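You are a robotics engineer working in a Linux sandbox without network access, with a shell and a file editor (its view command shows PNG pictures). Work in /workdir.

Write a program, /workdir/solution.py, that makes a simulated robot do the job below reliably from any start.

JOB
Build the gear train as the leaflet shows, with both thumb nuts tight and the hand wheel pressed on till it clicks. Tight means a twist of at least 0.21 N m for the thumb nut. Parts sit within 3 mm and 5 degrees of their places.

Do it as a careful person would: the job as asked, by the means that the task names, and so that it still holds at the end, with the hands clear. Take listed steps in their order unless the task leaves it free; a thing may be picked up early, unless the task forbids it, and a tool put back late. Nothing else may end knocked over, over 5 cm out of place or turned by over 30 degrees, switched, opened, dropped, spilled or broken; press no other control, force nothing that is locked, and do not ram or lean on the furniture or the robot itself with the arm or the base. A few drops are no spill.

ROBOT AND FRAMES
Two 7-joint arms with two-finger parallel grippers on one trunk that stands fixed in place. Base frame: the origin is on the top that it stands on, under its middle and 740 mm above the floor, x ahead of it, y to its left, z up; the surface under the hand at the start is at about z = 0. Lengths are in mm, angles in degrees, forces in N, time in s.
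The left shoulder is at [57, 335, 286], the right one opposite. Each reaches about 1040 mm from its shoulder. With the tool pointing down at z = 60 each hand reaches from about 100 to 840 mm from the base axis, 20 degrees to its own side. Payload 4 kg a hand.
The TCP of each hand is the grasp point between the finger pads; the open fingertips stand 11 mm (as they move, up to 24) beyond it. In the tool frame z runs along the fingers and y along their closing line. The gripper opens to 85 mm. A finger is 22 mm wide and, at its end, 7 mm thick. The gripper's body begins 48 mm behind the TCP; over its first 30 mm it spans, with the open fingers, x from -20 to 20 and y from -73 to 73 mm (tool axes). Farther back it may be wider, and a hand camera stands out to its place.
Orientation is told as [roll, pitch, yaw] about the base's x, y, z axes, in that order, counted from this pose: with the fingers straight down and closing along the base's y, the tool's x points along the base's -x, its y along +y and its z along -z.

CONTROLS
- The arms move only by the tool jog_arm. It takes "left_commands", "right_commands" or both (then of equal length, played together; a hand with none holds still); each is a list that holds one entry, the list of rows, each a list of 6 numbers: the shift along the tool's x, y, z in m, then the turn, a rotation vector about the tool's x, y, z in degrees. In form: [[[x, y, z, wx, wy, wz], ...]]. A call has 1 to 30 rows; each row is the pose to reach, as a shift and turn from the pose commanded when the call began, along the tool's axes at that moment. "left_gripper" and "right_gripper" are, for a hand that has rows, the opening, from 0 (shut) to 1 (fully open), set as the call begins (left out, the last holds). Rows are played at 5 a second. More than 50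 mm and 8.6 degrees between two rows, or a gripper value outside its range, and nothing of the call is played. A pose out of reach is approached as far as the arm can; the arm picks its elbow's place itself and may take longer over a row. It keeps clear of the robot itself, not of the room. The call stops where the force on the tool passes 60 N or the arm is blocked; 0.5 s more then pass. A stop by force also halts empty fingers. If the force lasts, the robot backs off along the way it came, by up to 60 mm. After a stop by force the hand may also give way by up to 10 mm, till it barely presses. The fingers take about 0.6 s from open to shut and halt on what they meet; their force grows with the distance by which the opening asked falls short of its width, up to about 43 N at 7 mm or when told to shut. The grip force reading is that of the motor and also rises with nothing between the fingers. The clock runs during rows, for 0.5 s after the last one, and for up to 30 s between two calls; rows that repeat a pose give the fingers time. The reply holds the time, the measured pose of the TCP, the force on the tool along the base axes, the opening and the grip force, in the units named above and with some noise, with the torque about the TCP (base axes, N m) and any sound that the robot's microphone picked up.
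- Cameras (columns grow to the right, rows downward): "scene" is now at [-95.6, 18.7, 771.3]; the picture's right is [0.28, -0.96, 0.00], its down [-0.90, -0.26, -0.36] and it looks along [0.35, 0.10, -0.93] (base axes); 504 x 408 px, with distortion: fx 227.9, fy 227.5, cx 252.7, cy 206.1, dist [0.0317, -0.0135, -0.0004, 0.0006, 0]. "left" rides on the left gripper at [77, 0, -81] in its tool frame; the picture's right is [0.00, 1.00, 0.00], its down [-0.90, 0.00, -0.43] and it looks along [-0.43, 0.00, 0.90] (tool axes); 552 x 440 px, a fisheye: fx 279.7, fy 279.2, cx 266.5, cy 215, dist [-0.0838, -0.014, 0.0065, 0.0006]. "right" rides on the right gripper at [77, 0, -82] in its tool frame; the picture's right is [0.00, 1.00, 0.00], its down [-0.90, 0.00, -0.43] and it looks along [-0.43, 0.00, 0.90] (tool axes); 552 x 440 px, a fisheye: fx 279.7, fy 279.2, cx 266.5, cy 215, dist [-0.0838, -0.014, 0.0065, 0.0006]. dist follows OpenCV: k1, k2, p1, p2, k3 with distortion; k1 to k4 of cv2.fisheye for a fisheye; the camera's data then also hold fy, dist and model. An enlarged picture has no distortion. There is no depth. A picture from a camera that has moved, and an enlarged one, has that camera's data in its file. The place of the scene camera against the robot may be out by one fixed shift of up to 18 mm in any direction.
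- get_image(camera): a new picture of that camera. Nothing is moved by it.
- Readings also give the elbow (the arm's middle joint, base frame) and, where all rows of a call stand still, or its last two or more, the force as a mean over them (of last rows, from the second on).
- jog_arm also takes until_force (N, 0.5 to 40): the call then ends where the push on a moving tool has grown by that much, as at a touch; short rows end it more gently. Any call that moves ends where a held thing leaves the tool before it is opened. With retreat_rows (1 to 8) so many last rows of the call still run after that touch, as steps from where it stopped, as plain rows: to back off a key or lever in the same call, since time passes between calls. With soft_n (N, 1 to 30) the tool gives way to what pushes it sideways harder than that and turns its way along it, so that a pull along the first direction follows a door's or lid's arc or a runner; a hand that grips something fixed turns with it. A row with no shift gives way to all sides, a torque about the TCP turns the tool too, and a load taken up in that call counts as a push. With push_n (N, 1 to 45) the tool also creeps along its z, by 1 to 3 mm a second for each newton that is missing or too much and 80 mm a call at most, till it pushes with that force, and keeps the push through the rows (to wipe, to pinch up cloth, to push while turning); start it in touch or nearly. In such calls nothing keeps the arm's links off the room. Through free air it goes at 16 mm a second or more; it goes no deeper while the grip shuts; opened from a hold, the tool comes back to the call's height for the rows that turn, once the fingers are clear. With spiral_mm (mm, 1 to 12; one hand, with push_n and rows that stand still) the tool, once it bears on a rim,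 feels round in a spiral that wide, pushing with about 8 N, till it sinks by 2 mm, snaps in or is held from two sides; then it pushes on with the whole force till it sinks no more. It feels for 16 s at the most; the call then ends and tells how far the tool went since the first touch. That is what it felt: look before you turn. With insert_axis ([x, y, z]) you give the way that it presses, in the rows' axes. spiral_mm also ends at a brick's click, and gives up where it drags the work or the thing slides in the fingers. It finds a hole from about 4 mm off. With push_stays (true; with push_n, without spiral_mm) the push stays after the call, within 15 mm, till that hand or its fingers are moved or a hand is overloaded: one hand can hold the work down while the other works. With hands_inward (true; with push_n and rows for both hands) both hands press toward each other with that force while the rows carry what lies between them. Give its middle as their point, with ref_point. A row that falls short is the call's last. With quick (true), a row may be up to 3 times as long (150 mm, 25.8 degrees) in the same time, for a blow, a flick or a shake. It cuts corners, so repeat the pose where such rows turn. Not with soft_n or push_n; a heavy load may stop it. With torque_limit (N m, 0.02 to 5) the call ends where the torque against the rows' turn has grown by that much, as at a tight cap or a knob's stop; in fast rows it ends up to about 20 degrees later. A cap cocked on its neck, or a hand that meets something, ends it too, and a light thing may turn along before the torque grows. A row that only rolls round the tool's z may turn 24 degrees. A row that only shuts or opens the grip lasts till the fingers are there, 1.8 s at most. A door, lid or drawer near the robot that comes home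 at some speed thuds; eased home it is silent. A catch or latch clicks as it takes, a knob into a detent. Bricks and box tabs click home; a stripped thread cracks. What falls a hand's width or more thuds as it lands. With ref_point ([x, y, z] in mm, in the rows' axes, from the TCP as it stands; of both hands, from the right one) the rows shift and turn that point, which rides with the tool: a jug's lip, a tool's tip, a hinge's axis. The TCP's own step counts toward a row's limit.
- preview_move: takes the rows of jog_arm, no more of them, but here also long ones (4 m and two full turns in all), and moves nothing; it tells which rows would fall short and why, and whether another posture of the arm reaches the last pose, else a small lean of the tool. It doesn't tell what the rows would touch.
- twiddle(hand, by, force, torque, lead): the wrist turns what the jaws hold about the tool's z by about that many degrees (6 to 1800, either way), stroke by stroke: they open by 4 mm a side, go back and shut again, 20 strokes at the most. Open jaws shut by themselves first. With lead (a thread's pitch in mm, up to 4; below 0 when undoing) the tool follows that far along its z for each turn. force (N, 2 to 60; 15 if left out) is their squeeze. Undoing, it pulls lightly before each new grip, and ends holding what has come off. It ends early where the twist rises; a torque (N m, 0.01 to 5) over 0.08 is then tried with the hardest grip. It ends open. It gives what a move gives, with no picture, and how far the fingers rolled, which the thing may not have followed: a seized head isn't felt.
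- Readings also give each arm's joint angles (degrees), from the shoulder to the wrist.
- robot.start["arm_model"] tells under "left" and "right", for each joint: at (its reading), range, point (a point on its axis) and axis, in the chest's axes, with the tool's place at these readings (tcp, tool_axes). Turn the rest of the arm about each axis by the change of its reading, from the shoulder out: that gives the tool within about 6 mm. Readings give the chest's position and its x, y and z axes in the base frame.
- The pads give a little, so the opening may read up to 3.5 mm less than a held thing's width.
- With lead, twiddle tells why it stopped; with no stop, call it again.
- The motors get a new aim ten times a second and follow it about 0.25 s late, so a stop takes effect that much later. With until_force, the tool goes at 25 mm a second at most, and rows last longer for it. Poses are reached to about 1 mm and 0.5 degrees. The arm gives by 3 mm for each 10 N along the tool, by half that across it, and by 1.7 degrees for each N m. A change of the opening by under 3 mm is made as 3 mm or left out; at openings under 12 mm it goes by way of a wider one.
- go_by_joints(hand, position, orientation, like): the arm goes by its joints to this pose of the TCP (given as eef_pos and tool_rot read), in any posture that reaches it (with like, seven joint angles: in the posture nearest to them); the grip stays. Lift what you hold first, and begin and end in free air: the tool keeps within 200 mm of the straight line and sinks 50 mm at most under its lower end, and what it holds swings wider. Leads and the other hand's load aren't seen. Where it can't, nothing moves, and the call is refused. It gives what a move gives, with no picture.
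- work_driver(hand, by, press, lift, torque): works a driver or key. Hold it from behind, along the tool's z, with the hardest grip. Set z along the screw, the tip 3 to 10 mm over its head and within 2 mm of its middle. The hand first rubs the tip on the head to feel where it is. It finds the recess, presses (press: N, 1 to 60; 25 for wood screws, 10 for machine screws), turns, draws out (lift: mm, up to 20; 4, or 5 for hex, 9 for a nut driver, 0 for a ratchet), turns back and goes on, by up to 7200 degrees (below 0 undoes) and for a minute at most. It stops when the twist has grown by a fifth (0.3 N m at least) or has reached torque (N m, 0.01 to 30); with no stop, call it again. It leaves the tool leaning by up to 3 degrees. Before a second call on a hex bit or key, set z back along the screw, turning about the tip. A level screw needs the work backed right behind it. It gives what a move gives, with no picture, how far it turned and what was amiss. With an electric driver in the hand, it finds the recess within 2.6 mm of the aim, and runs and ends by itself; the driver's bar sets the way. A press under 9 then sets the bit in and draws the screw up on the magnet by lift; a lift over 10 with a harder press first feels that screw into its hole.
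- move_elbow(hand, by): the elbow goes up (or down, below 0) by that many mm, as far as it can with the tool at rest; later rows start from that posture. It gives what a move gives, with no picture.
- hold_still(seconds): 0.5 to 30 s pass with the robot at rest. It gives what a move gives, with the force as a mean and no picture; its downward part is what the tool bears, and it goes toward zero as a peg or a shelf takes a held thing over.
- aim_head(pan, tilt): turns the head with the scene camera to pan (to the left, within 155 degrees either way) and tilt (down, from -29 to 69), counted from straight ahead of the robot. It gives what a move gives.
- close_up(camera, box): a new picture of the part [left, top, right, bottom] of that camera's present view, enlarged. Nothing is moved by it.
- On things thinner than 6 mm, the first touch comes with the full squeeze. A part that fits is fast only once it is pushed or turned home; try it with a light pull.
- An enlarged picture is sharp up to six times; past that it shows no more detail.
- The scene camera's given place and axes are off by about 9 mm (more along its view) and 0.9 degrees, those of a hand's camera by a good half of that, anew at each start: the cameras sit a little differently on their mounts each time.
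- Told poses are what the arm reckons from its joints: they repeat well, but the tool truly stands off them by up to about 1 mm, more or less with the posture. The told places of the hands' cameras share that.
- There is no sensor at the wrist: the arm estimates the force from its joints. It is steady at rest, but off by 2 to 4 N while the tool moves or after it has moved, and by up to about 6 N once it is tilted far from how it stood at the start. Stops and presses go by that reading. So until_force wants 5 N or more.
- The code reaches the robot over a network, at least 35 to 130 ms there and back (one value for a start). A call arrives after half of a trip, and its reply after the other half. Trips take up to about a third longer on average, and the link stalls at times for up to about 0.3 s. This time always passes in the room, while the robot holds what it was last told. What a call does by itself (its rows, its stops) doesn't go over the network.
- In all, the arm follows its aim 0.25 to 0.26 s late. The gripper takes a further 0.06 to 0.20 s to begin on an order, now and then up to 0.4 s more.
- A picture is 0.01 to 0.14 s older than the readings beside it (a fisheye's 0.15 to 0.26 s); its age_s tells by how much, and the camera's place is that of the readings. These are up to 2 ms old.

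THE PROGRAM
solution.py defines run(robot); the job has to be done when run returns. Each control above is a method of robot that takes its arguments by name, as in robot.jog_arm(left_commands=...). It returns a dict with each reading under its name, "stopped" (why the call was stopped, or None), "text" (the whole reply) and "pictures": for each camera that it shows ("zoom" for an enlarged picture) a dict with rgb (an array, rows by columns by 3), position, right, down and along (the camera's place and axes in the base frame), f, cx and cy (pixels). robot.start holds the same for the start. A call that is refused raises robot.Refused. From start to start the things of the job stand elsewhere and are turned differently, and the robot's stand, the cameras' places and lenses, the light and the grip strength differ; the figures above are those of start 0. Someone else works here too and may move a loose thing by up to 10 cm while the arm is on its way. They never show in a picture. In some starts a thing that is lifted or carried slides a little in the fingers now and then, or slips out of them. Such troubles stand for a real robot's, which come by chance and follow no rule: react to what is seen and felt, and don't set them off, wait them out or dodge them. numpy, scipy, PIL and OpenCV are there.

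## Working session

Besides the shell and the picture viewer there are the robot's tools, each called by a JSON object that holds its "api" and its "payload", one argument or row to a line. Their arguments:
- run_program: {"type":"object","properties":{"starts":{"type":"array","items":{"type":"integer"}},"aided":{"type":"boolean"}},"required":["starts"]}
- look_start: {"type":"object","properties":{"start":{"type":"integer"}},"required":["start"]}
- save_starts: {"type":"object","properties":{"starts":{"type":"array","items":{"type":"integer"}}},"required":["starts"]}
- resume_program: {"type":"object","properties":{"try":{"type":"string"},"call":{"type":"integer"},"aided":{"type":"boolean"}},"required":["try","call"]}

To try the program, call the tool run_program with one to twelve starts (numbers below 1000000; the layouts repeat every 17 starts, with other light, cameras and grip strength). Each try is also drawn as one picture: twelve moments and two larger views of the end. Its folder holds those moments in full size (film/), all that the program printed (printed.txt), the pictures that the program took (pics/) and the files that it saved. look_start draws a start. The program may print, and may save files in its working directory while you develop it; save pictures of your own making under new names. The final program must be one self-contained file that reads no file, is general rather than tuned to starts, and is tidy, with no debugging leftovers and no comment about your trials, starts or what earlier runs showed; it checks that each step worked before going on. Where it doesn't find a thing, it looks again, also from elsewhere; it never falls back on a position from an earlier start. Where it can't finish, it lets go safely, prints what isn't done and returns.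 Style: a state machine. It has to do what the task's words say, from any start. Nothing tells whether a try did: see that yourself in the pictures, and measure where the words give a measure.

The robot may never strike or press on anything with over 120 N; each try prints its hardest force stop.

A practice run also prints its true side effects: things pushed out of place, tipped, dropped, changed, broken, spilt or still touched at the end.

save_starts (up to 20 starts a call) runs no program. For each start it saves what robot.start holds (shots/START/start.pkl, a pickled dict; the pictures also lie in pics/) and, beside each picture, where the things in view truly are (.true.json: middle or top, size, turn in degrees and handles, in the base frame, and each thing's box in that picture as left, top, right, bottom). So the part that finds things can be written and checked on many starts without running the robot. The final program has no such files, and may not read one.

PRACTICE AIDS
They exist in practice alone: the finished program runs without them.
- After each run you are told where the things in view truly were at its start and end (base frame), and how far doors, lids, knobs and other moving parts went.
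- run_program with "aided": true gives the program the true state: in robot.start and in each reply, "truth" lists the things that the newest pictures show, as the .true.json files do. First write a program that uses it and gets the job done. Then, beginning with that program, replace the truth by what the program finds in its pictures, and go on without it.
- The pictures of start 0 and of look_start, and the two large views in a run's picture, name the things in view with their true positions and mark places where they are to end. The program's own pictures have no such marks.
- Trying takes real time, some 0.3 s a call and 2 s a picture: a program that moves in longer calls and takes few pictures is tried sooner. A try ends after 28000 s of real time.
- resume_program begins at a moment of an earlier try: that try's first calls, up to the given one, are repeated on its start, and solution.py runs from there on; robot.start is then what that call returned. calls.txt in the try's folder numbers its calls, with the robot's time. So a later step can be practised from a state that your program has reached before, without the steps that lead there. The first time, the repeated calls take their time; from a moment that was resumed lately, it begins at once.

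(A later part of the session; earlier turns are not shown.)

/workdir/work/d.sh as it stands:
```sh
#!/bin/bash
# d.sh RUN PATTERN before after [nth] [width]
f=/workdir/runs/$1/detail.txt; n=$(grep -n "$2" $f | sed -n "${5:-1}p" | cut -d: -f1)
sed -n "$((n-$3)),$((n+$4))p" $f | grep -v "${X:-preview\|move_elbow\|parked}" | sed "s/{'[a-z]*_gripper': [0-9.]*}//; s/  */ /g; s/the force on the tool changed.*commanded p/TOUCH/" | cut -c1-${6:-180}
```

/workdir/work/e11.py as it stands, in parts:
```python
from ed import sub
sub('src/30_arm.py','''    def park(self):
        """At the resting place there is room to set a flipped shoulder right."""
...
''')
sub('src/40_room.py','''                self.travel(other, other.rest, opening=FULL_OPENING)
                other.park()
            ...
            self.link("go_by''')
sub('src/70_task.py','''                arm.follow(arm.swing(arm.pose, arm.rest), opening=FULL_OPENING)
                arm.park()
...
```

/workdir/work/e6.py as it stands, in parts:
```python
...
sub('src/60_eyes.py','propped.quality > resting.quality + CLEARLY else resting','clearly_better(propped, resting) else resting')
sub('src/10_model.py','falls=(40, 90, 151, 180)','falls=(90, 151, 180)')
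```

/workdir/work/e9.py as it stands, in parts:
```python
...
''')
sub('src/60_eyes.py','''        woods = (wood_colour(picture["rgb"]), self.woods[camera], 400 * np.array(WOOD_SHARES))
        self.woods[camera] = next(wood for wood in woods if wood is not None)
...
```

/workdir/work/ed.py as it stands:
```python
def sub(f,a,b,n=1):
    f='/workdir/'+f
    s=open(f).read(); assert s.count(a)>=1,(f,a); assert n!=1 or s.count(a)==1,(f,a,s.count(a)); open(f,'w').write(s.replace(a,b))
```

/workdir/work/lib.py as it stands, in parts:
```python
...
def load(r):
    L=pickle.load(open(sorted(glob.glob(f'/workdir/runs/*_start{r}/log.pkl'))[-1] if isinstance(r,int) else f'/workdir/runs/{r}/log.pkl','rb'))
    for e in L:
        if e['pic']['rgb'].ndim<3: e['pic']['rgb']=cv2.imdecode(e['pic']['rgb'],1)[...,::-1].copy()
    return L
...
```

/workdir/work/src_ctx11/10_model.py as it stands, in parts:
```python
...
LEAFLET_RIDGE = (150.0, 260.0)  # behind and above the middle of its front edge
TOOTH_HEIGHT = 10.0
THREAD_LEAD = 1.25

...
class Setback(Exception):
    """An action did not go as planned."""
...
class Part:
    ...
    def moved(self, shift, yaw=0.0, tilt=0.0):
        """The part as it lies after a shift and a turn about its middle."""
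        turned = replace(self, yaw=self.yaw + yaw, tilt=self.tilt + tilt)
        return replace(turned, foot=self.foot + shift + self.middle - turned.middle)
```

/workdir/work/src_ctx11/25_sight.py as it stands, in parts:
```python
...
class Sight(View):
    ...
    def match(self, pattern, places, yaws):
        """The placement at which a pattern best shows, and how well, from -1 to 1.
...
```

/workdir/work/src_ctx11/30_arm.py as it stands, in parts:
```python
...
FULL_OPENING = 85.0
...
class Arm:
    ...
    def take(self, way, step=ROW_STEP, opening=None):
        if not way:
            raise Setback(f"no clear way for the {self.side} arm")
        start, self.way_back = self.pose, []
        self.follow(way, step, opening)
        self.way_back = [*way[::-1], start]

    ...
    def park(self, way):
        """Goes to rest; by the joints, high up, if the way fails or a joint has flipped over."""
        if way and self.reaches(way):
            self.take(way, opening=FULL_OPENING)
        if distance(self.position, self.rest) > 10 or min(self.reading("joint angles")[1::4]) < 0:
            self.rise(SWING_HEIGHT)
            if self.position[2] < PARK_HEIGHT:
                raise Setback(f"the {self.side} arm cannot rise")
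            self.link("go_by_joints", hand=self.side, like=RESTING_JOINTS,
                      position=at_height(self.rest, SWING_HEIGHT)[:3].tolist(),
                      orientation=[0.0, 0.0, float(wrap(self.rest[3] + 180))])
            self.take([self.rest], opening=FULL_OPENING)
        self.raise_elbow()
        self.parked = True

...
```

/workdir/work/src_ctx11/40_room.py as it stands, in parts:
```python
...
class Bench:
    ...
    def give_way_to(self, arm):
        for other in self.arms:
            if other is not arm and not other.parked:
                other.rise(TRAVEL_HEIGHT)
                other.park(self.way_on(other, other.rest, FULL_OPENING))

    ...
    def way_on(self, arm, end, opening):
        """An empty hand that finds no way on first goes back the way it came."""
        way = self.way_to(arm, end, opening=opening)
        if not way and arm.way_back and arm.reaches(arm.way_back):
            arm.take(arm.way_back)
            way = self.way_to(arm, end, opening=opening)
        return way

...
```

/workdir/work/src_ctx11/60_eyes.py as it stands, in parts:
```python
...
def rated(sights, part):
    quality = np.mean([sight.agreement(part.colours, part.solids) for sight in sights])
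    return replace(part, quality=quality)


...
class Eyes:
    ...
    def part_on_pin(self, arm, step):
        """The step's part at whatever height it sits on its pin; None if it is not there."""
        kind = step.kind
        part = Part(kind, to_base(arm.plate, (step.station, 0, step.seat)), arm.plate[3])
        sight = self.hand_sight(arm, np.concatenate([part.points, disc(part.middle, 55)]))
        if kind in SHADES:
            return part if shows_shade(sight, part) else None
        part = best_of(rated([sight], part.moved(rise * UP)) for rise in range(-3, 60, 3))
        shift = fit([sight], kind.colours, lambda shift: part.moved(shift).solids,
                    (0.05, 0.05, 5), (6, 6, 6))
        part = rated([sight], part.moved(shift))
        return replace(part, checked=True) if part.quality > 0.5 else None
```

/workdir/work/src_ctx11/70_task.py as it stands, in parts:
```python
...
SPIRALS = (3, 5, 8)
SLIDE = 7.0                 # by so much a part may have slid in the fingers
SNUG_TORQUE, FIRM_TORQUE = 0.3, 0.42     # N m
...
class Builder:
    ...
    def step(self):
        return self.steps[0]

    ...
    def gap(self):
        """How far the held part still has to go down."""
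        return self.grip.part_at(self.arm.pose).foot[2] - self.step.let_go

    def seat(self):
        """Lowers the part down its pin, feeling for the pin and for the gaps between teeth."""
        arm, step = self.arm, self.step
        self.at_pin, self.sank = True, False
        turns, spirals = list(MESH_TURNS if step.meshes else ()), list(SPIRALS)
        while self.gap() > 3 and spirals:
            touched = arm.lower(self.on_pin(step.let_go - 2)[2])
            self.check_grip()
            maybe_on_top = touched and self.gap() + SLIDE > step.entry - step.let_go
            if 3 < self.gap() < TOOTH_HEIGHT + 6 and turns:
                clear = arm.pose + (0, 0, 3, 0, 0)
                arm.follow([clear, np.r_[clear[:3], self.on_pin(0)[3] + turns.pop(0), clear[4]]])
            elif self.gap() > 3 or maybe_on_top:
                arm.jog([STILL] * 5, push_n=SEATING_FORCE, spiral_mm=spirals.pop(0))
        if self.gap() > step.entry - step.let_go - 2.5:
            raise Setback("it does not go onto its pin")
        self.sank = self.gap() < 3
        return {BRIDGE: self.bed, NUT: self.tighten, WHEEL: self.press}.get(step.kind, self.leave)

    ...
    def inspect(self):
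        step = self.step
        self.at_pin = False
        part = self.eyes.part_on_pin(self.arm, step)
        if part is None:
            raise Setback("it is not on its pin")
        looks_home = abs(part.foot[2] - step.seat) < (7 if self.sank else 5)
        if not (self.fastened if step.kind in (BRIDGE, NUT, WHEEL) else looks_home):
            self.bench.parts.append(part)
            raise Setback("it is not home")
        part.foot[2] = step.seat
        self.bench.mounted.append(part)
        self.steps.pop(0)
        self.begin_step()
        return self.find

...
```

```bash
cd /workdir/work; cat > e1.py <<'E'
from ed import *
sub('src/70_task.py','''        if self.gap() > step.entry - step.let_go - 2.5:
''','''        if self.gap() > min(step.entry - step.let_go - 2.5, ON_TEETH):
''')
sub('src/70_task.py','''            if 3 < self.gap() < TOOTH_HEIGHT + 6 and turns:''','''            if 3 < self.gap() < ON_TEETH and turns:''')
sub('src/70_task.py','''SLIDE = 7.0 ''','''ON_TEETH = 16.0             # so far from home at most is a gear that rests on another's teeth
SLIDE = 7.0 ''')
sub('src/10_model.py','TOOTH_HEIGHT = 10.0\n','')
sub('src/70_task.py','''        if part is None:
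            raise Setback("it is not on its pin")''','''        if part is None or part.quality < (0.5 if self.sank else 0.75):
            raise Setback("it is not on its pin")''')
sub('src/60_eyes.py','''        part = rated([sight], part.moved(shift))
        return replace(part, checked=True) if part.quality > 0.5 else None
''','''        return replace(rated([sight], part.moved(shift)), checked=True)
''')
sub('src/60_eyes.py','''"""The step's part at whatever height it sits on its pin; None if it is not there."""''','''"""The step's part at its likeliest height on its pin, or None if its shade is wrong."""''')
sub('src/30_arm.py','''            self.take(way, opening=FULL_OPENING)
        if distance''','''            self.take(way)
        if distance''')
sub('src/30_arm.py','self.take([self.rest], opening=FULL_OPENING)','self.take([self.rest])')
sub('src/40_room.py','other.park(self.way_on(other, other.rest, FULL_OPENING))','other.park(self.way_on(other, other.rest, other.opening))')
E
python3 e1.py; cd ..; grep -n TOOTH_HEIGHT src/*.py dev/*.py; diff -r work/src_ctx11 src; ./mk.sh log
```

```text
diff -r work/src_ctx11/10_model.py src/10_model.py
109d108
< TOOTH_HEIGHT = 10.0
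diff -r work/src_ctx11/30_arm.py src/30_arm.py
233c233
<             self.take(way, opening=FULL_OPENING)
---
>             self.take(way)
241c241
<             self.take([self.rest], opening=FULL_OPENING)
---
>             self.take([self.rest])
diff -r work/src_ctx11/40_room.py src/40_room.py
147c147
<                 other.park(self.way_on(other, other.rest, FULL_OPENING))
---
>                 other.park(self.way_on(other, other.rest, other.opening))
diff -r work/src_ctx11/60_eyes.py src/60_eyes.py
334c334
<         """The step's part at whatever height it sits on its pin; None if it is not there."""
---
>         """The step's part at its likeliest height on its pin, or None if its shade is wrong."""
343,344c343
<         part = rated([sight], part.moved(shift))
<         return replace(part, checked=True) if part.quality > 0.5 else None
---
>         return replace(rated([sight], part.moved(shift)), checked=True)
diff -r work/src_ctx11/70_task.py src/70_task.py
10a11
> ON_TEETH = 16.0             # so far from home at most is a gear that rests on another's teeth
257c258
<             if 3 < self.gap() < TOOTH_HEIGHT + 6 and turns:
---
>             if 3 < self.gap() < ON_TEETH and turns:
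262c263
<         if self.gap() > step.entry - step.let_go - 2.5:
---
>         if self.gap() > min(step.entry - step.let_go - 2.5, ON_TEETH):
323c324
<         if part is None:
---
>         if part is None or part.quality < (0.5 if self.sank else 0.75):
2114 solution.py
```

```bash
cd /workdir/work; cat > t_gap.py <<'E'
import re,glob,collections,numpy as np
R=collections.defaultdict(list)
for f in sorted(glob.glob('/workdir/runs/0[2-4]*/detail.txt')):
    z=None
    for l in open(f):
        m=re.match(r'\s+\d+ [\d.]+ ([lr]) \[([^\]]*)\]',l)
        if m: z=float(m[2].split()[2])
        m=re.match(r'(LEAVE|BED|TIGHTEN|PRESS) (\w+ \w+)',l)
        if m and z: R[m[2]].append((z,f.split('/')[-2]))
for k,v in R.items():
    v.sort(); med=np.median([z for z,_ in v]); print(k,len(v),med,[(round(z-med),r) for z,r in v[:2]+v[-4:]])
E
python3 t_gap.py
```

```text
thumb nut 158 91.9 [(-10, '024_start137'), (-10, '024_start137'), (2, '039_start246'), (2, '039_start244'), (2, '039_start248'), (2, '036_start241')]
hand wheel 66 96.6 [(-22, '039_start244'), (-16, '039_start244'), (32, '026_start161'), (32, '026_start157'), (32, '026_start164'), (32, '027_start170')]
short spacer 47 56.2 [(-20, '041_start264'), (-19, '039_start249'), (1, '035_start218'), (1, '033_start196'), (2, '041_start266'), (2, '039_start251')]
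green gear 49 67.4 [(-2, '039_start247'), (-2, '036_start231'), (0, '039_start244'), (1, '041_start271'), (1, '033_start199'), (1, '035_start219')]
red gear 47 50.0 [(-1, '033_start203'), (0, '033_start199'), (0, '035_start225'), (0, '039_start244'), (1, '035_start226'), (1, '036_start229')]
yellow gear 47 57.9 [(-1, '033_start201'), (-1, '035_start217'), (1, '041_start264'), (1, '036_start229'), (1, '033_start198'), (39, '041_start269')]
blue pinion 47 77.8 [(-1, '041_start264'), (-1, '041_start273'), (0, '039_start249'), (1, '035_start219'), (1, '039_start242'), (1, '036_start228')]
long pillar 89 48.9 [(-2, '041_start272'), (-2, '033_start204'), (1, '033_start200'), (1, '036_start233'), (28, '039_start245'), (43, '039_start245')]
bearing bridge 41 73.5 [(-8, '033_start194'), (-1, '041_start267'), (4, '039_start244'), (5, '035_start217'), (5, '035_start219'), (15, '041_start269')]
```

{"api": "run_program", "payload": {
  "starts": [274,275,276,277,278,279,280,281,282,283,284,285],
  "aided": true
}}

```text
start 274: the program ran to its end; ended at 1069 s after 493 calls; force stops 0; side effects: none; picture: runs/042_start274/film.png
truly, at the start (base frame, mm): red gear middle [514.0, 227.0, 20.0], turned -25.0 degrees; yellow gear middle [401.0, 408.0, 20.0], turned -168.0 degrees; green gear middle [157.0, 196.0, 15.0], turned -157.0 degrees; short spacer middle [314.0, 354.0, 5.0], turned 136.0 degrees; blue pinion middle [245.0, 154.0, 32.0], turned 101.0 degrees; long pillar middle [89.0, -19.0, 21.0], turned -178.0 degrees; long pillar middle [113.0, 118.0, 21.0], turned 18.0 degrees; bearing bridge middle [325.0, 28.0, 19.0], turned -135.0 degrees; thumb nut middle [212.0, -99.0, 8.0], turned 50.0 degrees; thumb nut middle [308.0, -58.0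, 8.0], turned -179.0 degrees; hand wheel middle [171.0, -191.0, 11.0], turned 143.0 degrees; leaflet middle [465.0, -104.0, 133.0], turned -133.0 degrees
truly, at the end (base frame, mm): red gear middle [303.0, 127.0, 32.0], turned 30.0 degrees; yellow gear middle [278.0, 101.0, 32.0], turned 41.0 degrees; green gear middle [253.0, 76.0, 37.0], turned 161.0 degrees; short spacer middle [252.0, 76.0, 17.0], turned 91.0 degrees; blue pinion middle [227.0, 50.0, 44.0], turned 81.0 degrees; bearing bridge middle [265.0, 88.0, 56.0], turned -135.0 degrees; thumb nut middle [196.0, 19.0, 66.0], turned -12.0 degrees; thumb nut middle [334.0, 158.0, 66.0], turned 108.0 degrees; hand wheel middle [227.0, 50.0, 77.0], turned 83.0 degrees; filament spool middle [247.0, -771.0, 33.0], turned 45.0 degrees; build plate middle [439.0, -623.0, 20.0], turned 45.0 degrees
truly, parts that move: cordless heat gun power switch turns from -12 (shut) to 12 (open) degrees: -12 at the start, -12 to -12 on the way, -12 at the end
S S S calls 411 elbow 449.0 cpu 19

start 275: the program ran to its end; ended at 1207 s after 549 calls; force stops 0; side effects: none; picture: runs/042_start275/film.png
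truly, at the start (base frame, mm): red gear middle [329.0, 368.0, 20.0], turned -55.0 degrees; yellow gear middle [243.0, 577.0, 20.0], turned -163.0 degrees; green gear middle [226.0, 460.0, 15.0], turned -154.0 degrees; short spacer middle [138.0, 327.0, 5.0], turned -103.0 degrees; blue pinion middle [373.0, 96.0, 32.0], turned -89.0 degrees; long pillar middle [354.0, 305.0, 21.0], turned -85.0 degrees; long pillar middle [357.0, 140.0, 21.0], turned -163.0 degrees; bearing bridge middle [310.0, 200.0, 19.0], turned -90.0 degrees; thumb nut middle [48.0, 201.0, 8.0], turned -26.0 degrees; thumb nut middle [322.0, 6.0, 8.0], turned -162.0 degrees; hand wheel middle [171.0, -153.0, 11.0], turned -86.0 degrees; leaflet middle [510.0, 215.0, 133.0], turned -89.0 degrees
truly, at the end (base frame, mm): red gear middle [225.0, 254.0, 32.0], turned -40.0 degrees; yellow gear middle [225.0, 218.0, 32.0], turned 130.0 degrees; green gear middle [225.0, 182.0, 37.0], turned 156.0 degrees; short spacer middle [225.0, 182.0, 17.0], turned -17.0 degrees; blue pinion middle [225.0, 146.0, 44.0], turned -134.0 degrees; long pillar middle [225.0, 298.0, 31.0], turned -11.0 degrees; long pillar middle [225.0, 102.0, 31.0], turned 108.0 degrees; bearing bridge middle [225.0, 201.0, 56.0], turned -90.0 degrees; thumb nut middle [225.0, 102.0, 66.0], turned -170.0 degrees; thumb nut middle [225.0, 298.0, 66.0], turned -142.0 degrees; hand wheel middle [225.0, 146.0, 77.0], turned -100.0 degrees; stepper driver middle [104.0, -770.0, 16.0], turned -90.0 degrees; stepper driver middle [156.0, -795.0, 16.0], turned 90.0 degrees; fan bridge middle [222.0, -805.0, 24.0], turned -90.0 degrees; stepper driver middle [104.0, -820.0, 16.0], turned 90.0 degrees; stepper driver middle [156.0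, -845.0, 16.0], turned -90.0 degrees
truly, parts that move: cordless heat gun power switch turns from -12 (shut) to 12 (open) degrees: -12 at the start, -12 to -12 on the way, -12 at the end
S S S calls 457 elbow 426.8 cpu 21

start 276: the program ran to its end; ended at 1053 s after 440 calls; force stops 0; side effects: none; picture: runs/042_start276/film.png
truly, at the start (base frame, mm): red gear middle [162.0, -274.0, 20.0], turned -42.0 degrees; yellow gear middle [89.0, 84.0, 20.0], turned -88.0 degrees; green gear middle [197.0, -17.0, 15.0], turned 115.0 degrees; short spacer middle [26.0, -138.0, 5.0], turned 18.0 degrees; blue pinion middle [181.0, -183.0, 32.0], turned -146.0 degrees; long pillar middle [518.0, -190.0, 21.0], turned -30.0 degrees; long pillar middle [342.0, -377.0, 21.0], turned 58.0 degrees; bearing bridge middle [361.0, -134.0, 19.0], turned -45.0 degrees; thumb nut middle [451.0, -156.0, 8.0], turned -128.0 degrees; thumb nut middle [411.0, -451.0, 8.0], turned 109.0 degrees; hand wheel middle [579.0, -322.0, 11.0], turned 165.0 degrees; leaflet middle [501.0, 6.0, 133.0], turned -45.0 degrees; cordless heat gun power switch middle [738.0, 199.0, 195.0], turned to -12.0 degrees (shut -12.0, open 12.0)
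truly, at the end (base frame, mm): red gear middle [262.0, -156.0, 32.0], turned -69.0 degrees; yellow gear middle [287.0, -182.0, 32.0], turned 144.0 degrees; green gear middle [313.0, -207.0, 37.0], turned 156.0 degrees; short spacer middle [313.0, -207.0, 17.0], turned 67.0 degrees; blue pinion middle [338.0, -233.0, 44.0], turned -107.0 degrees; long pillar middle [370.0, -264.0, 31.0], turned 44.0 degrees; long pillar middle [231.0, -126.0, 31.0], turned -155.0 degrees; bearing bridge middle [300.0, -194.0, 56.0], turned -45.0 degrees; thumb nut middle [231.0, -125.0, 66.0], turned -48.0 degrees; thumb nut middle [370.0, -264.0, 66.0], turned 80.0 degrees; hand wheel middle [338.0, -233.0, 77.0], turned 120.0 degrees
truly, parts that move: cordless heat gun power switch turns from -12 (shut) to 12 (open) degrees: -12 at the start, -12 to -12 on the way, -12 at the end
calls 368 elbow 487.9 cpu 15

start 277: the program ran to its end; ended at 1007 s after 418 calls; force stops 0; side effects: none; picture: runs/042_start277/film.png
truly, at the start (base frame, mm): red gear middle [225.0, 259.0, 20.0], turned 138.0 degrees; yellow gear middle [111.0, 8.0, 20.0], turned -75.0 degrees; green gear middle [180.0, 93.0, 15.0], turned 11.0 degrees; short spacer middle [188.0, -6.0, 5.0], turned 22.0 degrees; blue pinion middle [494.0, -470.0, 32.0], turned 149.0 degrees; long pillar middle [461.0, -84.0, 21.0], turned 92.0 degrees; long pillar middle [526.0, -210.0, 21.0], turned -161.0 degrees; bearing bridge middle [361.0, -64.0, 19.0], turned -45.0 degrees; thumb nut middle [497.0, -135.0, 8.0], turned 6.0 degrees; thumb nut middle [289.0, -270.0, 8.0], turned -140.0 degrees; hand wheel middle [246.0, -221.0, 11.0], turned 92.0 degrees; leaflet middle [540.0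, 28.0, 133.0], turned -44.0 degrees; cordless heat gun power switch middle [738.0, 270.0, 195.0], turned to -12.0 degrees (shut -12.0, open 12.0); cordless heat gun middle [779.0, 251.0, 99.0], turned -25.0 degrees
truly, at the end (base frame, mm): red gear middle [262.0, -85.0, 32.0], turned -161.0 degrees; yellow gear middle [288.0, -111.0, 32.0], turned -174.0 degrees; green gear middle [313.0, -136.0, 37.0], turned -110.0 degrees; short spacer middle [313.0, -136.0, 17.0], turned 35.0 degrees; blue pinion middle [339.0, -162.0, 44.0], turned 102.0 degrees; long pillar middle [232.0, -55.0, 31.0], turned -132.0 degrees; long pillar middle [370.0, -193.0, 31.0], turned 140.0 degrees; bearing bridge middle [300.0, -123.0, 56.0], turned -45.0 degrees; thumb nut middle [370.0, -193.0, 66.0], turned 58.0 degrees; thumb nut middle [231.0, -54.0, 66.0], turned -119.0 degrees; hand wheel middle [339.0, -162.0, 77.0], turned 136.0 degrees
truly, parts that move: cordless heat gun power switch turns from -12 (shut) to 12 (open) degrees: -12 at the start, -12 to -12 on the way, -12 at the end
SLIDE green gear carry [-0.3  1.  -3.2] 0
calls 350 elbow 485.8 cpu 15

start 278: the program ran to its end; ended at 1074 s after 454 calls; force stops 0; side effects: none; picture: runs/042_start278/film.png
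truly, at the start (base frame, mm): red gear middle [170.0, 12.0, 20.0], turned -139.0 degrees; yellow gear middle [136.0, 109.0, 20.0], turned -8.0 degrees; green gear middle [112.0, -138.0, 15.0], turned 133.0 degrees; short spacer middle [295.0, 3.0, 5.0], turned 40.0 degrees; blue pinion middle [419.0, -112.0, 32.0], turned 53.0 degrees; long pillar middle [287.0, -352.0, 21.0], turned 14.0 degrees; long pillar middle [502.0, -244.0, 21.0], turned 163.0 degrees; bearing bridge middle [361.0, -134.0, 19.0], turned -45.0 degrees; thumb nut middle [376.0, -324.0, 8.0], turned -39.0 degrees; thumb nut middle [198.0, -261.0, 8.0], turned -158.0 degrees; hand wheel middle [445.0, -514.0, 11.0], turned 26.0 degrees; leaflet middle [501.0, 6.0, 133.0], turned -45.0 degrees; cordless heat gun power switch middle [738.0, 199.0, 195.0], turned to -12.0 degrees (shut -12.0, open 12.0)
truly, at the end (base frame, mm): red gear middle [262.0, -157.0, 32.0], turned -111.0 degrees; yellow gear middle [288.0, -181.0, 32.0], turned -126.0 degrees; green gear middle [313.0, -207.0, 37.0], turned -175.0 degrees; short spacer middle [313.0, -208.0, 17.0], turned 85.0 degrees; blue pinion middle [338.0, -233.0, 44.0], turned 56.0 degrees; long pillar middle [231.0, -125.0, 31.0], turned 55.0 degrees; long pillar middle [370.0, -264.0, 31.0], turned 107.0 degrees; bearing bridge middle [300.0, -194.0, 56.0], turned -45.0 degrees; thumb nut middle [370.0, -264.0, 66.0], turned -22.0 degrees; thumb nut middle [231.0, -125.0, 66.0], turned -134.0 degrees; hand wheel middle [338.0, -233.0, 77.0], turned 11.0 degrees
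truly, parts that move: cordless heat gun power switch turns from -12 (shut) to 12 (open) degrees: -12 at the start, -12 to -12 on the way, -12 at the end
calls 375 elbow 451.0 cpu 16

start 279: the program ran to its end; ended at 1107 s after 451 calls; force stops 0; side effects: none; picture: runs/042_start279/film.png
truly, at the start (base frame, mm): red gear middle [462.0, 255.0, 20.0], turned -41.0 degrees; yellow gear middle [167.0, 189.0, 20.0], turned -60.0 degrees; green gear middle [321.0, 301.0, 15.0], turned -167.0 degrees; short spacer middle [576.0, 302.0, 5.0], turned -73.0 degrees; blue pinion middle [2.0, -109.0, 32.0], turned -71.0 degrees; long pillar middle [227.0, -84.0, 21.0], turned 13.0 degrees; long pillar middle [381.0, 2.0, 21.0], turned -177.0 degrees; bearing bridge middle [361.0, 64.0, 19.0], turned -135.0 degrees; thumb nut middle [233.0, 228.0, 8.0], turned -50.0 degrees; thumb nut middle [111.0, 112.0, 8.0], turned -78.0 degrees; hand wheel middle [209.0, -179.0, 11.0], turned -114.0 degrees; leaflet middle [508.0, -68.0, 133.0], turned -134.0 degrees; cordless heat gun power switch middle [694.0, -314.0, 195.0], turned to -12.0 degrees (shut -12.0, open 12.0)
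truly, at the end (base frame, mm): red gear middle [339.0, 162.0, 32.0], turned 22.0 degrees; yellow gear middle [313.0, 137.0, 32.0], turned -93.0 degrees; green gear middle [288.0, 111.0, 37.0], turned 177.0 degrees; short spacer middle [288.0, 111.0, 17.0], turned -11.0 degrees; blue pinion middle [262.0, 86.0, 44.0], turned -162.0 degrees; long pillar middle [231.0, 54.0, 31.0], turned -48.0 degrees; long pillar middle [370.0, 193.0, 31.0], turned -131.0 degrees; bearing bridge middle [300.0, 123.0, 56.0], turned -135.0 degrees; thumb nut middle [231.0, 54.0, 66.0], turned -86.0 degrees; thumb nut middle [370.0, 193.0, 66.0], turned -133.0 degrees; hand wheel middle [262.0, 86.0, 77.0], turned -173.0 degrees; filament spool middle [283.0, -735.0, 33.0], turned 45.0 degrees
truly, parts that move: cordless heat gun power switch turns from -12 (shut) to 12 (open) degrees: -12 at the start, -12 to -12 on the way, -12 at the end
calls 374 elbow 447.9 cpu 16

start 280: the program ran to its end; ended at 1132 s after 519 calls; force stops 0; side effects: none; picture: runs/042_start280/film.png
truly, at the start (base frame, mm): red gear middle [467.0, 246.0, 20.0], turned -90.0 degrees; yellow gear middle [352.0, 276.0, 20.0], turned 71.0 degrees; green gear middle [164.0, 104.0, 15.0], turned 132.0 degrees; short spacer middle [649.0, 197.0, 5.0], turned 16.0 degrees; blue pinion middle [208.0, 150.0, 32.0], turned -31.0 degrees; long pillar middle [26.0, -81.0, 21.0], turned 120.0 degrees; long pillar middle [131.0, 26.0, 21.0], turned -67.0 degrees; bearing bridge middle [361.0, 64.0, 19.0], turned -135.0 degrees; thumb nut middle [241.0, -138.0, 8.0], turned -116.0 degrees; thumb nut middle [290.0, -89.0, 8.0], turned -94.0 degrees; hand wheel middle [30.0,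 -206.0, 11.0], turned 131.0 degrees; leaflet middle [506.0, -79.0, 133.0], turned -136.0 degrees; cordless heat gun power switch middle [694.0, -314.0, 195.0], turned to -12.0 degrees (shut -12.0, open 12.0); cordless heat gun middle [675.0, -355.0, 99.0], turned -115.0 degrees
truly, at the end (base frame, mm): red gear middle [339.0, 162.0, 32.0], turned -33.0 degrees; yellow gear middle [313.0, 137.0, 32.0], turned 130.0 degrees; green gear middle [288.0, 111.0, 37.0], turned 89.0 degrees; short spacer middle [288.0, 111.0, 17.0], turned 46.0 degrees; blue pinion middle [262.0, 86.0, 44.0], turned -58.0 degrees; long pillar middle [370.0, 193.0, 31.0], turned -81.0 degrees; bearing bridge middle [301.0, 124.0, 56.0], turned -135.0 degrees; thumb nut middle [370.0, 193.0, 66.0], turned -5.0 degrees; thumb nut middle [231.0, 54.0, 66.0], turned -20.0 degrees; hand wheel middle [262.0, 86.0, 77.0], turned -154.0 degrees; filament spool middle [283.0, -735.0, 33.0], turned 45.0 degrees
truly, parts that move: cordless heat gun power switch turns from -12 (shut) to 12 (open) degrees: -12 at the start, -12 to -12 on the way, -12 at the end
E S SLIDE long pillar carry [48.8 13.9 99.5] 0
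long pillar: the left arm was stopped in row 5 (left hand): the held thing left the tool
E SLIDE long pillar seat [-0.6  0.4 34.4] 0
long pillar: it has slipped out of the fingers
calls 430 elbow 512.0 cpu 20

start 281: the program ran to its end; ended at 1197 s after 523 calls; force stops 0; side effects: none; picture: runs/042_start281/film.png
truly, at the start (base frame, mm): red gear middle [158.0, 223.0, 20.0], turned -38.0 degrees; yellow gear middle [384.0, 184.0, 20.0], turned 23.0 degrees; green gear middle [477.0, 246.0, 15.0], turned 128.0 degrees; short spacer middle [289.0, 264.0, 5.0], turned 56.0 degrees; blue pinion middle [179.0, 160.0, 32.0], turned 38.0 degrees; long pillar middle [272.0, -106.0, 21.0], turned -38.0 degrees; long pillar middle [185.0, -149.0, 21.0], turned 96.0 degrees; bearing bridge middle [290.0, -7.0, 19.0], turned -135.0 degrees; thumb nut middle [148.0, -239.0, 8.0], turned -17.0 degrees; thumb nut middle [-3.0, -268.0, 8.0], turned -29.0 degrees; hand wheel middle [64.0, 62.0, 11.0], turned -118.0 degrees; leaflet middle [436.0, -129.0, 133.0], turned -133.0 degrees; cordless heat gun power switch middle [623.0, -385.0, 195.0], turned to -12.0 degrees (shut -12.0, open 12.0); cordless heat gun middle [605.0, -426.0, 99.0], turned -115.0 degrees; pliers middle [741.0, -175.0, 18.0], turned 45.0 degrees
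truly, at the end (base frame, mm): red gear middle [268.0, 91.0, 32.0], turned -68.0 degrees; yellow gear middle [243.0, 66.0, 32.0], turned 21.0 degrees; green gear middle [217.0, 41.0, 37.0], turned 18.0 degrees; short spacer middle [217.0, 40.0, 17.0], turned 24.0 degrees; blue pinion middle [192.0, 15.0, 44.0], turned 10.0 degrees; long pillar middle [300.0, 122.0, 31.0], turned -113.0 degrees; long pillar middle [161.0, -16.0, 31.0], turned 30.0 degrees; bearing bridge middle [229.0, 53.0, 56.0], turned -135.0 degrees; thumb nut middle [299.0, 122.0, 66.0], turned 15.0 degrees; thumb nut middle [161.0, -16.0, 66.0], turned -107.0 degrees; hand wheel middle [192.0, 15.0, 77.0], turned -138.0 degrees; filament spool middle [212.0, -806.0, 33.0], turned 45.0 degrees; build plate middle [404.0, -658.0, 20.0], turned 45.0 degrees
truly, parts that move: cordless heat gun power switch turns from -12 (shut) to 12 (open) degrees: -12 at the start, -12 to -12 on the way, -12 at the end
thumb nut: the left arm was stopped in row 6 (left hand): the held thing left the tool
S E calls 435 elbow 492.9 cpu 38

start 282: the program ran to its end; ended at 1107 s after 482 calls; force stops 0; side effects: none; picture: runs/042_start282/film.png
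truly, at the start (base frame, mm): red gear middle [502.0, 298.0, 20.0], turned 93.0 degrees; yellow gear middle [233.0, 219.0, 20.0], turned -130.0 degrees; green gear middle [238.0, 407.0, 15.0], turned -33.0 degrees; short spacer middle [498.0, 159.0, 5.0], turned 54.0 degrees; blue pinion middle [136.0, 41.0, 32.0], turned 164.0 degrees; long pillar middle [437.0, 53.0, 21.0], turned -146.0 degrees; long pillar middle [18.0, -114.0, 21.0], turned 17.0 degrees; bearing bridge middle [361.0, 64.0, 19.0], turned -135.0 degrees; thumb nut middle [254.0, -81.0, 8.0], turned -105.0 degrees; thumb nut middle [87.0, -27.0, 8.0], turned 71.0 degrees; hand wheel middle [199.0, -107.0, 11.0], turned 41.0 degrees; leaflet middle [501.0, -77.0, 133.0], turned -135.0 degrees; cordless heat gun power switch middle [694.0, -314.0, 195.0], turned to -12.0 degrees (shut -12.0, open 12.0)
truly, at the end (base frame, mm): red gear middle [339.0, 162.0, 32.0], turned 140.0 degrees; yellow gear middle [313.0, 137.0, 32.0], turned -147.0 degrees; green gear middle [288.0, 111.0, 37.0], turned -75.0 degrees; short spacer middle [288.0, 111.0, 17.0], turned 54.0 degrees; blue pinion middle [262.0, 86.0, 44.0], turned 125.0 degrees; long pillar middle [370.0, 193.0, 31.0], turned 139.0 degrees; long pillar middle [231.0, 54.0, 31.0], turned 1.0 degrees; bearing bridge middle [301.0, 123.0, 56.0], turned -135.0 degrees; thumb nut middle [370.0, 193.0, 66.0], turned -104.0 degrees; thumb nut middle [231.0, 54.0, 66.0], turned 98.0 degrees; hand wheel middle [262.0, 86.0, 77.0], turned -19.0 degrees; filament spool middle [283.0, -735.0, 33.0], turned 45.0 degrees
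truly, parts that move: cordless heat gun power switch turns from -12 (shut) to 12 (open) degrees: -12 at the start, -12 to -12 on the way, -12 at the end
S calls 401 elbow 420.9 cpu 17

start 283: the program ran to its end; ended at 1129 s after 465 calls; force stops 0; side effects: none; picture: runs/042_start283/film.png
truly, at the start (base frame, mm): red gear middle [122.0, 182.0, 20.0], turned 4.0 degrees; yellow gear middle [198.0, 262.0, 20.0], turned -30.0 degrees; green gear middle [313.0, 367.0, 15.0], turned -124.0 degrees; short spacer middle [400.0, 30.0, 5.0], turned 129.0 degrees; blue pinion middle [43.0, -180.0, 32.0], turned -162.0 degrees; long pillar middle [258.0, 217.0, 21.0], turned -69.0 degrees; long pillar middle [184.0, -25.0, 27.0], turned -92.0 degrees; bearing bridge middle [361.0, 64.0, 19.0], turned -135.0 degrees; thumb nut middle [365.0, -15.0, 8.0], turned -70.0 degrees; thumb nut middle [263.0, -201.0, 8.0], turned 24.0 degrees; hand wheel middle [98.0, 98.0, 11.0], turned -178.0 degrees; leaflet middle [514.0, -68.0, 133.0], turned -134.0 degrees
truly, at the end (base frame, mm): red gear middle [339.0, 162.0, 32.0], turned -26.0 degrees; yellow gear middle [313.0, 137.0, 32.0], turned -66.0 degrees; green gear middle [288.0, 111.0, 37.0], turned -164.0 degrees; short spacer middle [288.0, 111.0, 17.0], turned 68.0 degrees; long pillar middle [370.0, 193.0, 31.0], turned -105.0 degrees; long pillar middle [231.0, 55.0, 31.0], turned -73.0 degrees; bearing bridge middle [300.0, 124.0, 56.0], turned -135.0 degrees; thumb nut middle [370.0, 193.0, 66.0], turned -142.0 degrees; thumb nut middle [231.0, 54.0, 66.0], turned 5.0 degrees; hand wheel middle [262.0, 85.0, 77.0], turned 137.0 degrees; filament spool middle [283.0, -735.0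, 33.0], turned 45.0 degrees
truly, parts that move: cordless heat gun power switch turns from -12 (shut) to 12 (open) degrees: -12 at the start, -12 to -12 on the way, -12 at the end
calls 387 elbow 456.1 cpu 16

start 284: the program ran to its end; ended at 1033 s after 445 calls; force stops 0; side effects: none; picture: runs/042_start284/film.png
truly, at the start (base frame, mm): red gear middle [421.0, 345.0, 20.0], turned -49.0 degrees; yellow gear middle [459.0, 427.0, 20.0], turned -180.0 degrees; green gear middle [258.0, 262.0, 15.0], turned 114.0 degrees; short spacer middle [423.0, 266.0, 5.0], turned 136.0 degrees; blue pinion middle [187.0, 177.0, 32.0], turned -10.0 degrees; long pillar middle [102.0, 121.0, 21.0], turned 4.0 degrees; long pillar middle [366.0, -14.0, 21.0], turned -68.0 degrees; bearing bridge middle [361.0, 64.0, 19.0], turned -135.0 degrees; thumb nut middle [432.0, 49.0, 8.0], turned 48.0 degrees; thumb nut middle [283.0, -65.0, 8.0], turned -13.0 degrees; hand wheel middle [113.0, -3.0, 11.0], turned -171.0 degrees; leaflet middle [501.0, -77.0, 133.0], turned -135.0 degrees
truly, at the end (base frame, mm): red gear middle [339.0, 162.0, 32.0], turned 0.0 degrees; yellow gear middle [314.0, 136.0, 32.0], turned -150.0 degrees; green gear middle [288.0, 111.0, 37.0], turned 35.0 degrees; short spacer middle [288.0, 111.0, 17.0], turned -147.0 degrees; blue pinion middle [263.0, 85.0, 44.0], turned -25.0 degrees; long pillar middle [232.0, 54.0, 31.0], turned -40.0 degrees; long pillar middle [370.0, 193.0, 31.0], turned -127.0 degrees; bearing bridge middle [301.0, 124.0, 56.0], turned -135.0 degrees; thumb nut middle [370.0, 193.0, 66.0], turned -35.0 degrees; thumb nut middle [231.0, 54.0, 66.0], turned -70.0 degrees; hand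 wheel middle [263.0, 85.0, 77.0], turned -170.0 degrees; filament spool middle [283.0, -735.0, 33.0], turned 45.0 degrees
truly, parts that move: cordless heat gun power switch turns from -12 (shut) to 12 (open) degrees: -12 at the start, -12 to -12 on the way, -12 at the end
SLIDE green gear carry [ 28.7 -28.7  98.1] 0
green gear: the right arm was stopped in row 4 (right hand): the held thing left the tool
E SLIDE thumb nut carry [-0.4  0.2 -4.2] 0
calls 369 elbow 506.1 cpu 17

start 285: the program ran to its end; ended at 1069 s after 446 calls; force stops 0; side effects: none; picture: runs/042_start285/film.png
truly, at the start (base frame, mm): red gear middle [413.0, 397.0, 20.0], turned -112.0 degrees; yellow gear middle [524.0, 175.0, 20.0], turned -134.0 degrees; green gear middle [425.0, 261.0, 15.0], turned 136.0 degrees; short spacer middle [497.0, 238.0, 5.0], turned -7.0 degrees; blue pinion middle [107.0, -203.0, 32.0], turned -163.0 degrees; long pillar middle [267.0, -60.0, 21.0], turned 31.0 degrees; long pillar middle [144.0, -152.0, 21.0], turned -119.0 degrees; bearing bridge middle [361.0, 64.0, 19.0], turned -135.0 degrees; thumb nut middle [226.0, -97.0, 8.0], turned -119.0 degrees; thumb nut middle [123.0, 34.0, 8.0], turned -50.0 degrees; hand wheel middle [196.0, 163.0, 11.0], turned -32.0 degrees; leaflet middle [417.0, -105.0, 133.0], turned -137.0 degrees; cordless heat gun power switch middle [694.0, -314.0, 195.0], turned to -12.0 degrees (shut -12.0, open 12.0)
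truly, at the end (base frame, mm): red gear middle [339.0, 162.0, 32.0], turned -82.0 degrees; yellow gear middle [314.0, 137.0, 32.0], turned -58.0 degrees; green gear middle [288.0, 111.0, 37.0], turned -147.0 degrees; short spacer middle [288.0, 111.0, 17.0], turned 58.0 degrees; long pillar middle [370.0, 193.0, 31.0], turned 166.0 degrees; long pillar middle [231.0, 54.0, 31.0], turned -178.0 degrees; bearing bridge middle [301.0, 124.0, 56.0], turned -135.0 degrees; thumb nut middle [370.0, 193.0, 66.0], turned 139.0 degrees; thumb nut middle [231.0, 54.0, 66.0], turned -91.0 degrees; hand wheel middle [263.0, 85.0, 77.0], turned -69.0 degrees; filament spool middle [283.0, -735.0, 33.0], turned 45.0 degrees
truly, parts that move: cordless heat gun power switch turns from -12 (shut) to 12 (open) degrees: -12 at the start, -12 to -12 on the way, -12 at the end
S SLIDE short spacer align [-1.7  0.9  1. ] 0
S SLIDE green gear seat [-0.7  0.2 -2.5] 1
SLIDE blue pinion carry [ 1.6 -1.8 -0.2] 0
SLIDE thumb nut carry [0.6 2.1 0.1] 0
S calls 374 elbow 572.0 cpu 18
```

```bash
cd /workdir; for s in 274 275 285; do echo == $s; for n in 1 2 3; do X="preview\|move_elbow\|parked\|pic" work/d.sh 042_start$s "^SEARCH" 6 5 $n 150 | grep -v "^FIND\|CHOOSE"; echo; done; done
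```

```text
== 274
 72 133.1 l [513.6 226.5 122.9 -14.8 -0. ] w30.8/0 F[ 1.8 -1.7 0.4] | [514.0, 227.0, 20.0] rel [ 0.3 -0.4 102.9] tilt 0 z [0.0, 40.0]
 73 136.3 l [514.4 225.5 76.5 -14.8 -0. ] w30.8/0 F[-1. -0.8 0.6] {'until_force': 9.0} | [596.0, 227.0, 20.0] rel [ 78.5 -22.2 56.5] tilt 0 z [0.0, 40
 76 138.9 l [514.3 226.9 128.1 -14.8 0.2] w30.8/0 F[ 0.6 0.7 -1.5] | [596.0, 227.0, 20.0] rel [ 78.6 -21.5 108.3] tilt 0 z [0.0, 40.0]
SEARCH red gear cpu 7
 part red gear [596.4 226.5 -0. ] yaw 0 tilt -0 q 0.97 | err [ 0.4 -0.5 -0. ] tilt 0
 plan left [596.4 226.5 -0. ] [345.1 0. 14. 15. 16. 0. 0. ] 45 None

LEAVE yellow gear cpu 8
 116 201.8 l [ 277.6 100.8 57.5 -135.2 0.1] w28.8/0 F[-0.2 -1.2 0.8] | [278.0, 101.0, 32.0] rel [-0.5 -0.1 25.5] tilt 0 z [12.0, 52.0]
 117 202.9 l [ 277.4 100.6 128.4 -135.2 0.1] w28.8/0 F[ 1. -1.2 -1.4] | [278.0, 101.0, 32.0] rel [-0.9 0. 96.4] tilt 0 z [12.0, 52.0]
INSPECT yellow gear cpu 8
SEARCH short spacer cpu 9
 120 208.3 l [379.3 451.7 230.5 -20.4 0.2] w28.8/0 F[ 1.5 -1.4 -1.2] 
 121 212.2 l [125.2 694.6 321.2 79.7 0. ] w28.8/0 F[ 2.5 -1.5 -0.5] 

LEAVE long pillar cpu 13
 231 390.3 r [334.7 157.5 48.5 45.1 -0.2] w31.7/0 F[ 0.2 -0.1 1.5] | [335.0, 157.0, 31.0] rel [-0.1 0.5 17.5] tilt 0 z [10.0, 53.0]
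 232 391.7 r [334.2 158.1 126.3 45.1 -0.2] w31.7/0 F[ 1. -0.9 0.3] | [335.0, 157.0, 31.0] rel [ 0.1 1.2 95.3] tilt 0 z [10.0, 53.0]
INSPECT long pillar cpu 13
SEARCH long pillar cpu 14
 235 394.0 r [334.2 157.9 128.1 45.1 -0.2] w31.7/0 F[-0.2 -1.3 -0.4] 
 236 398.5 r [355.9 133.5 320.2 -80.1 -0.1] w31.7/0 F[ 0.4 -0.1 0.7] 
 237 402.7 r [ 523. -375.4 321. -80. -0.1] w31.7/0 F[-0.3 1.1 1.1] 
 238 406.8 r [ 124.9 -694.3 321. -80. 0. ] w31.7/0 F[ 1.9 -0.6 0.9] 

== 275
LEAVE red gear cpu 8
 103 187.2 r [224.9 254.1 49.1 89.4 -0.1] w28.3/0 F[ 1.6 -0.3 -0.8] | [225.0, 254.0, 32.0] rel [-0.1 0. 17.1] tilt 0 z [12.0, 52.0]
 104 188.5 r [224.7 254.8 127.5 89.4 -0.1] w28.3/0 F[0.8 1.6 0. ] | [225.0, 254.0, 32.0] rel [-0.6 -0. 95.5] tilt 0 z [12.0, 52.0]
INSPECT red gear cpu 8
SEARCH yellow gear cpu 8
 107 194.0 r [469.5 31.6 319.9 53.3 -0.1] w28.9/0 F[ 1. 1. -2.7] 
 108 197.8 r [ 516.7 -443.4 320.6 -7.5 0.1] w28.3/0 F[ 2.1 1.9 -0.6] 
 109 201.6 r [ 123.5 -693.4 320.6 -80.1 0. ] w28.3/0 F[2.6 0.3 0.7] 

 179 323.6 r [145.1 326. 122.9 -0.8 -30. ] w31.5/0 F[ 0.4 -1.7 -1.7] | [138.0, 327.0, 5.0] rel [ 52.8 -0.4 105.7] tilt 0 z [0.0, 10.0]
 180 327.0 r [144.7 325.9 71.7 -0.7 -30. ] w31.5/0 F[ 0.5 -1.6 -1.7] {'until_force': 9.0} | [151.0, 237.0, 5.0] rel [39.6 89. 53.8] tilt 0 z [0.0, 10.
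 183 329.6 r [144.5 326.1 128.3 -0.8 -29.9] w31.5/0 F[ 0.9 -0.7 -2.5] | [151.0, 237.0, 5.0] rel [ 68.2 88.8 103.2] tilt 0 z [0.0, 10.0]
SEARCH short spacer cpu 13
 part short spacer [148.4 235.4 -0. ] yaw -0 tilt 0 q 0.98 | err [-2.6 -1.6 -0. ] tilt 0
 plan right [148.4 235.4 -0. ] [359.5 0. 1.8 15. 16. 0. 0. ] 89 None

 372 869.9 r [225.6 297.8 118.7 -35.8 0. ] w0.0/28 F[ 1. 1.5 -1.3] | [225.0, 298.0, 66.0] rel [-0.6 0.2 52.7] tilt 0 z [59.0, 74.0]
 373 870.9 r [226.4 298.5 138.1 -35.8 0. ] w0.0/28 F[0. 0.6 0. ] | [225.0, 298.0, 66.0] rel [-0.8 1.2 72.1] tilt 0 z [59.0, 74.0]
 374 872.6 r [225.4 298.4 138. -35.8 0. ] w44.5/0 F[ 0.9 2.2 -0.2] | [225.0, 298.0, 66.0] rel [-0.1 0.6 72. ] tilt 0 z [59.0, 74.0]
INSPECT thumb nut cpu 19
SEARCH thumb nut cpu 19
 377 879.0 r [ 391.5 -227.1 319.5 -79.9 0. ] w44.5/0 F[ 1.3 1.7 -1.9] 
 378 883.7 r [ 123.3 -693.6 320.1 -79.9 0. ] w44.5/0 F[ 1. 2.7 -1.7] 

== 285
LEAVE yellow gear cpu 8
 101 187.9 l [312.6 137.6 58.1 45.5 0.4] w29.1/0 F[-0.9 2.3 0.2] | [313.0, 137.0, 32.0] rel [-0.3 0.7 26.1] tilt 0 z [12.0, 52.0]
 102 189.1 l [312.1 137.6 126.1 45.5 0.4] w29.1/0 F[0. 1.6 0.3] | [313.0, 137.0, 32.0] rel [-0.5 1.1 94.1] tilt 0 z [12.0, 52.0]
INSPECT yellow gear cpu 8
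SEARCH short spacer cpu 8
 105 191.6 l [312.3 137.5 128.3 45.5 0.4] w29.1/0 F[0.4 2.4 0.1] 
 106 195.4 l [360. 493.9 236.1 64.6 0.2] w29.1/0 F[-0.7 1.7 1.3] 
 107 198.7 l [124. 692.8 320.6 80.2 0.1] w29.1/0 F[-1. 1.6 1.3] 

LEAVE short spacer cpu 10
 132 237.7 l [287.5 111.4 57.4 45.2 -0. ] w28.8/0 F[-1.5 1.9 1.4] | [288.0, 111.0, 17.0] rel [ 0.1 0.8 40.4] tilt 0 z [12.0, 22.0]
 133 238.9 l [287.9 111.8 128. 45.3 -0.1] w28.8/0 F[-1.2 3.2 1. ] | [288.0, 111.0, 17.0] rel [ -0.3 -0.1 111. ] tilt 0 z [12.0, 22.0]
INSPECT short spacer cpu 10
SEARCH green gear cpu 10
 136 244.1 l [368.5 478. 236. 64.5 -0.1] w28.8/0 F[-1.5 1.3 1.1] 
 137 247.4 l [123.7 693. 321.2 80. -0. ] w28.8/0 F[-0.6 0.3 1.1] 

 294 733.9 l [368.7 194.8 118.4 -75.8 0.1] w0.0/29 F[-1.2 2.6 -1.2] | [370.0, 193.0, 66.0] rel [ 2. -0.7 52.4] tilt 0 z [59.0, 74.0]
 295 734.9 l [369.5 194.7 138.6 -75.8 -0. ] w0.0/29 F[-1.2 1.9 0.1] | [370.0, 193.0, 66.0] rel [ 1.8 -0.3 72.6] tilt 0 z [59.0, 74.0]
 296 736.8 l [369.4 194.6 138.3 -75.8 -0. ] w44.4/0 F[-1.3 1.7 0.1] | [370.0, 193.0, 66.0] rel [ 1.7 -0.6 72.3] tilt 0 z [59.0, 74.0]
INSPECT thumb nut cpu 15
SEARCH thumb nut cpu 16
 299 742.3 l [369.2 194.3 258.9 28.1 0.1] w44.4/0 F[-0.9 1.8 -0.3] 
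 300 745.9 l [396.8 406.1 320.6 79.8 0.1] w44.4/0 F[-0.8 1.3 0.4] 
 301 749.5 l [123.5 694.4 318.9 80.2 0. ] w44.4/0 F[-0.6 2.1 1.2] 
```

```bash
cd /workdir/work; cat > t_lost.py <<'E'
import pickle,sys,glob,numpy as np,math
K=['red gear','yellow gear','green gear','short spacer','blue pinion','long pillar','bearing bridge','thumb nut','hand wheel']
for f in [f for p in sys.argv[1:] for f in sorted(glob.glob(f'/workdir/runs/{p}*/log.pkl'))]:
    L=pickle.load(open(f,'rb')); out=[]
    first=next(i for i,e in enumerate(L) if e['state'] not in('survey','calibrate','take_stock'))
    names=sorted(p[0] for p in L[first]['snap']['parts']); want=sorted(K+['long pillar','thumb nut'])
    for n in names:
        if n in want: want.remove(n)
        else: out.append('EXTRA '+n)
    out+=['UNSEEN '+n for n in want]
    for i in range(first,len(L)-1):
        a,b=L[i]['snap'],L[i+1]['snap']
        for p in a['parts']:
            if any(q[0]==p[0] and math.dist(q[1][:2],p[1][:2])<25 for q in b['parts']): continue
            if a['part'] and a['part'][0]==p[0] and math.dist(a['part'][1][:2],p[1][:2])<1: continue
            T=[t for t in L[i]['truth'] if t['name']==p[0] and math.dist(t['centre'][:2],p[1][:2])<25]
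            out.append(f"LOST pic {i} {L[i]['cam'][0]} {p[0]} {p[1][:2].round()} {'THERE' if T else 'gone?'}")
    print(f.split('/')[-2],out)
E
python3 t_lost.py 042 033
```

```text
042_start274 ['UNSEEN long pillar', 'LOST pic 23 l short spacer [314. 354.] THERE']
042_start275 ['UNSEEN yellow gear', 'LOST pic 41 r thumb nut [ 48. 201.] THERE']
042_start276 []
042_start277 []
042_start278 []
042_start279 []
042_start280 ['LOST pic 35 r hand wheel [  32. -202.] THERE', 'LOST pic 39 r long pillar [294.   9.] gone?', 'LOST pic 62 r thumb nut [289. -87.] THERE']
042_start281 []
042_start282 ['UNSEEN thumb nut']
042_start283 []
042_start284 []
042_start285 ['LOST pic 24 l short spacer [496. 238.] THERE', 'LOST pic 34 l green gear [423. 260.] THERE', 'LOST pic 48 l thumb nut [125.  36.] THERE']
033_start193 []
033_start194 []
033_start195 []
033_start196 []
033_start197 ['UNSEEN thumb nut', 'LOST pic 50 r hand wheel [ 197. -107.] THERE']
033_start198 ['LOST pic 53 r thumb nut [365. -15.] THERE']
033_start199 []
033_start200 ['LOST pic 58 l thumb nut [125.  35.] THERE']
033_start201 []
033_start202 ['LOST pic 21 l green gear [598. 299.] THERE']
033_start203 ['LOST pic 27 l thumb nut [179. 252.] THERE']
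033_start204 []
```

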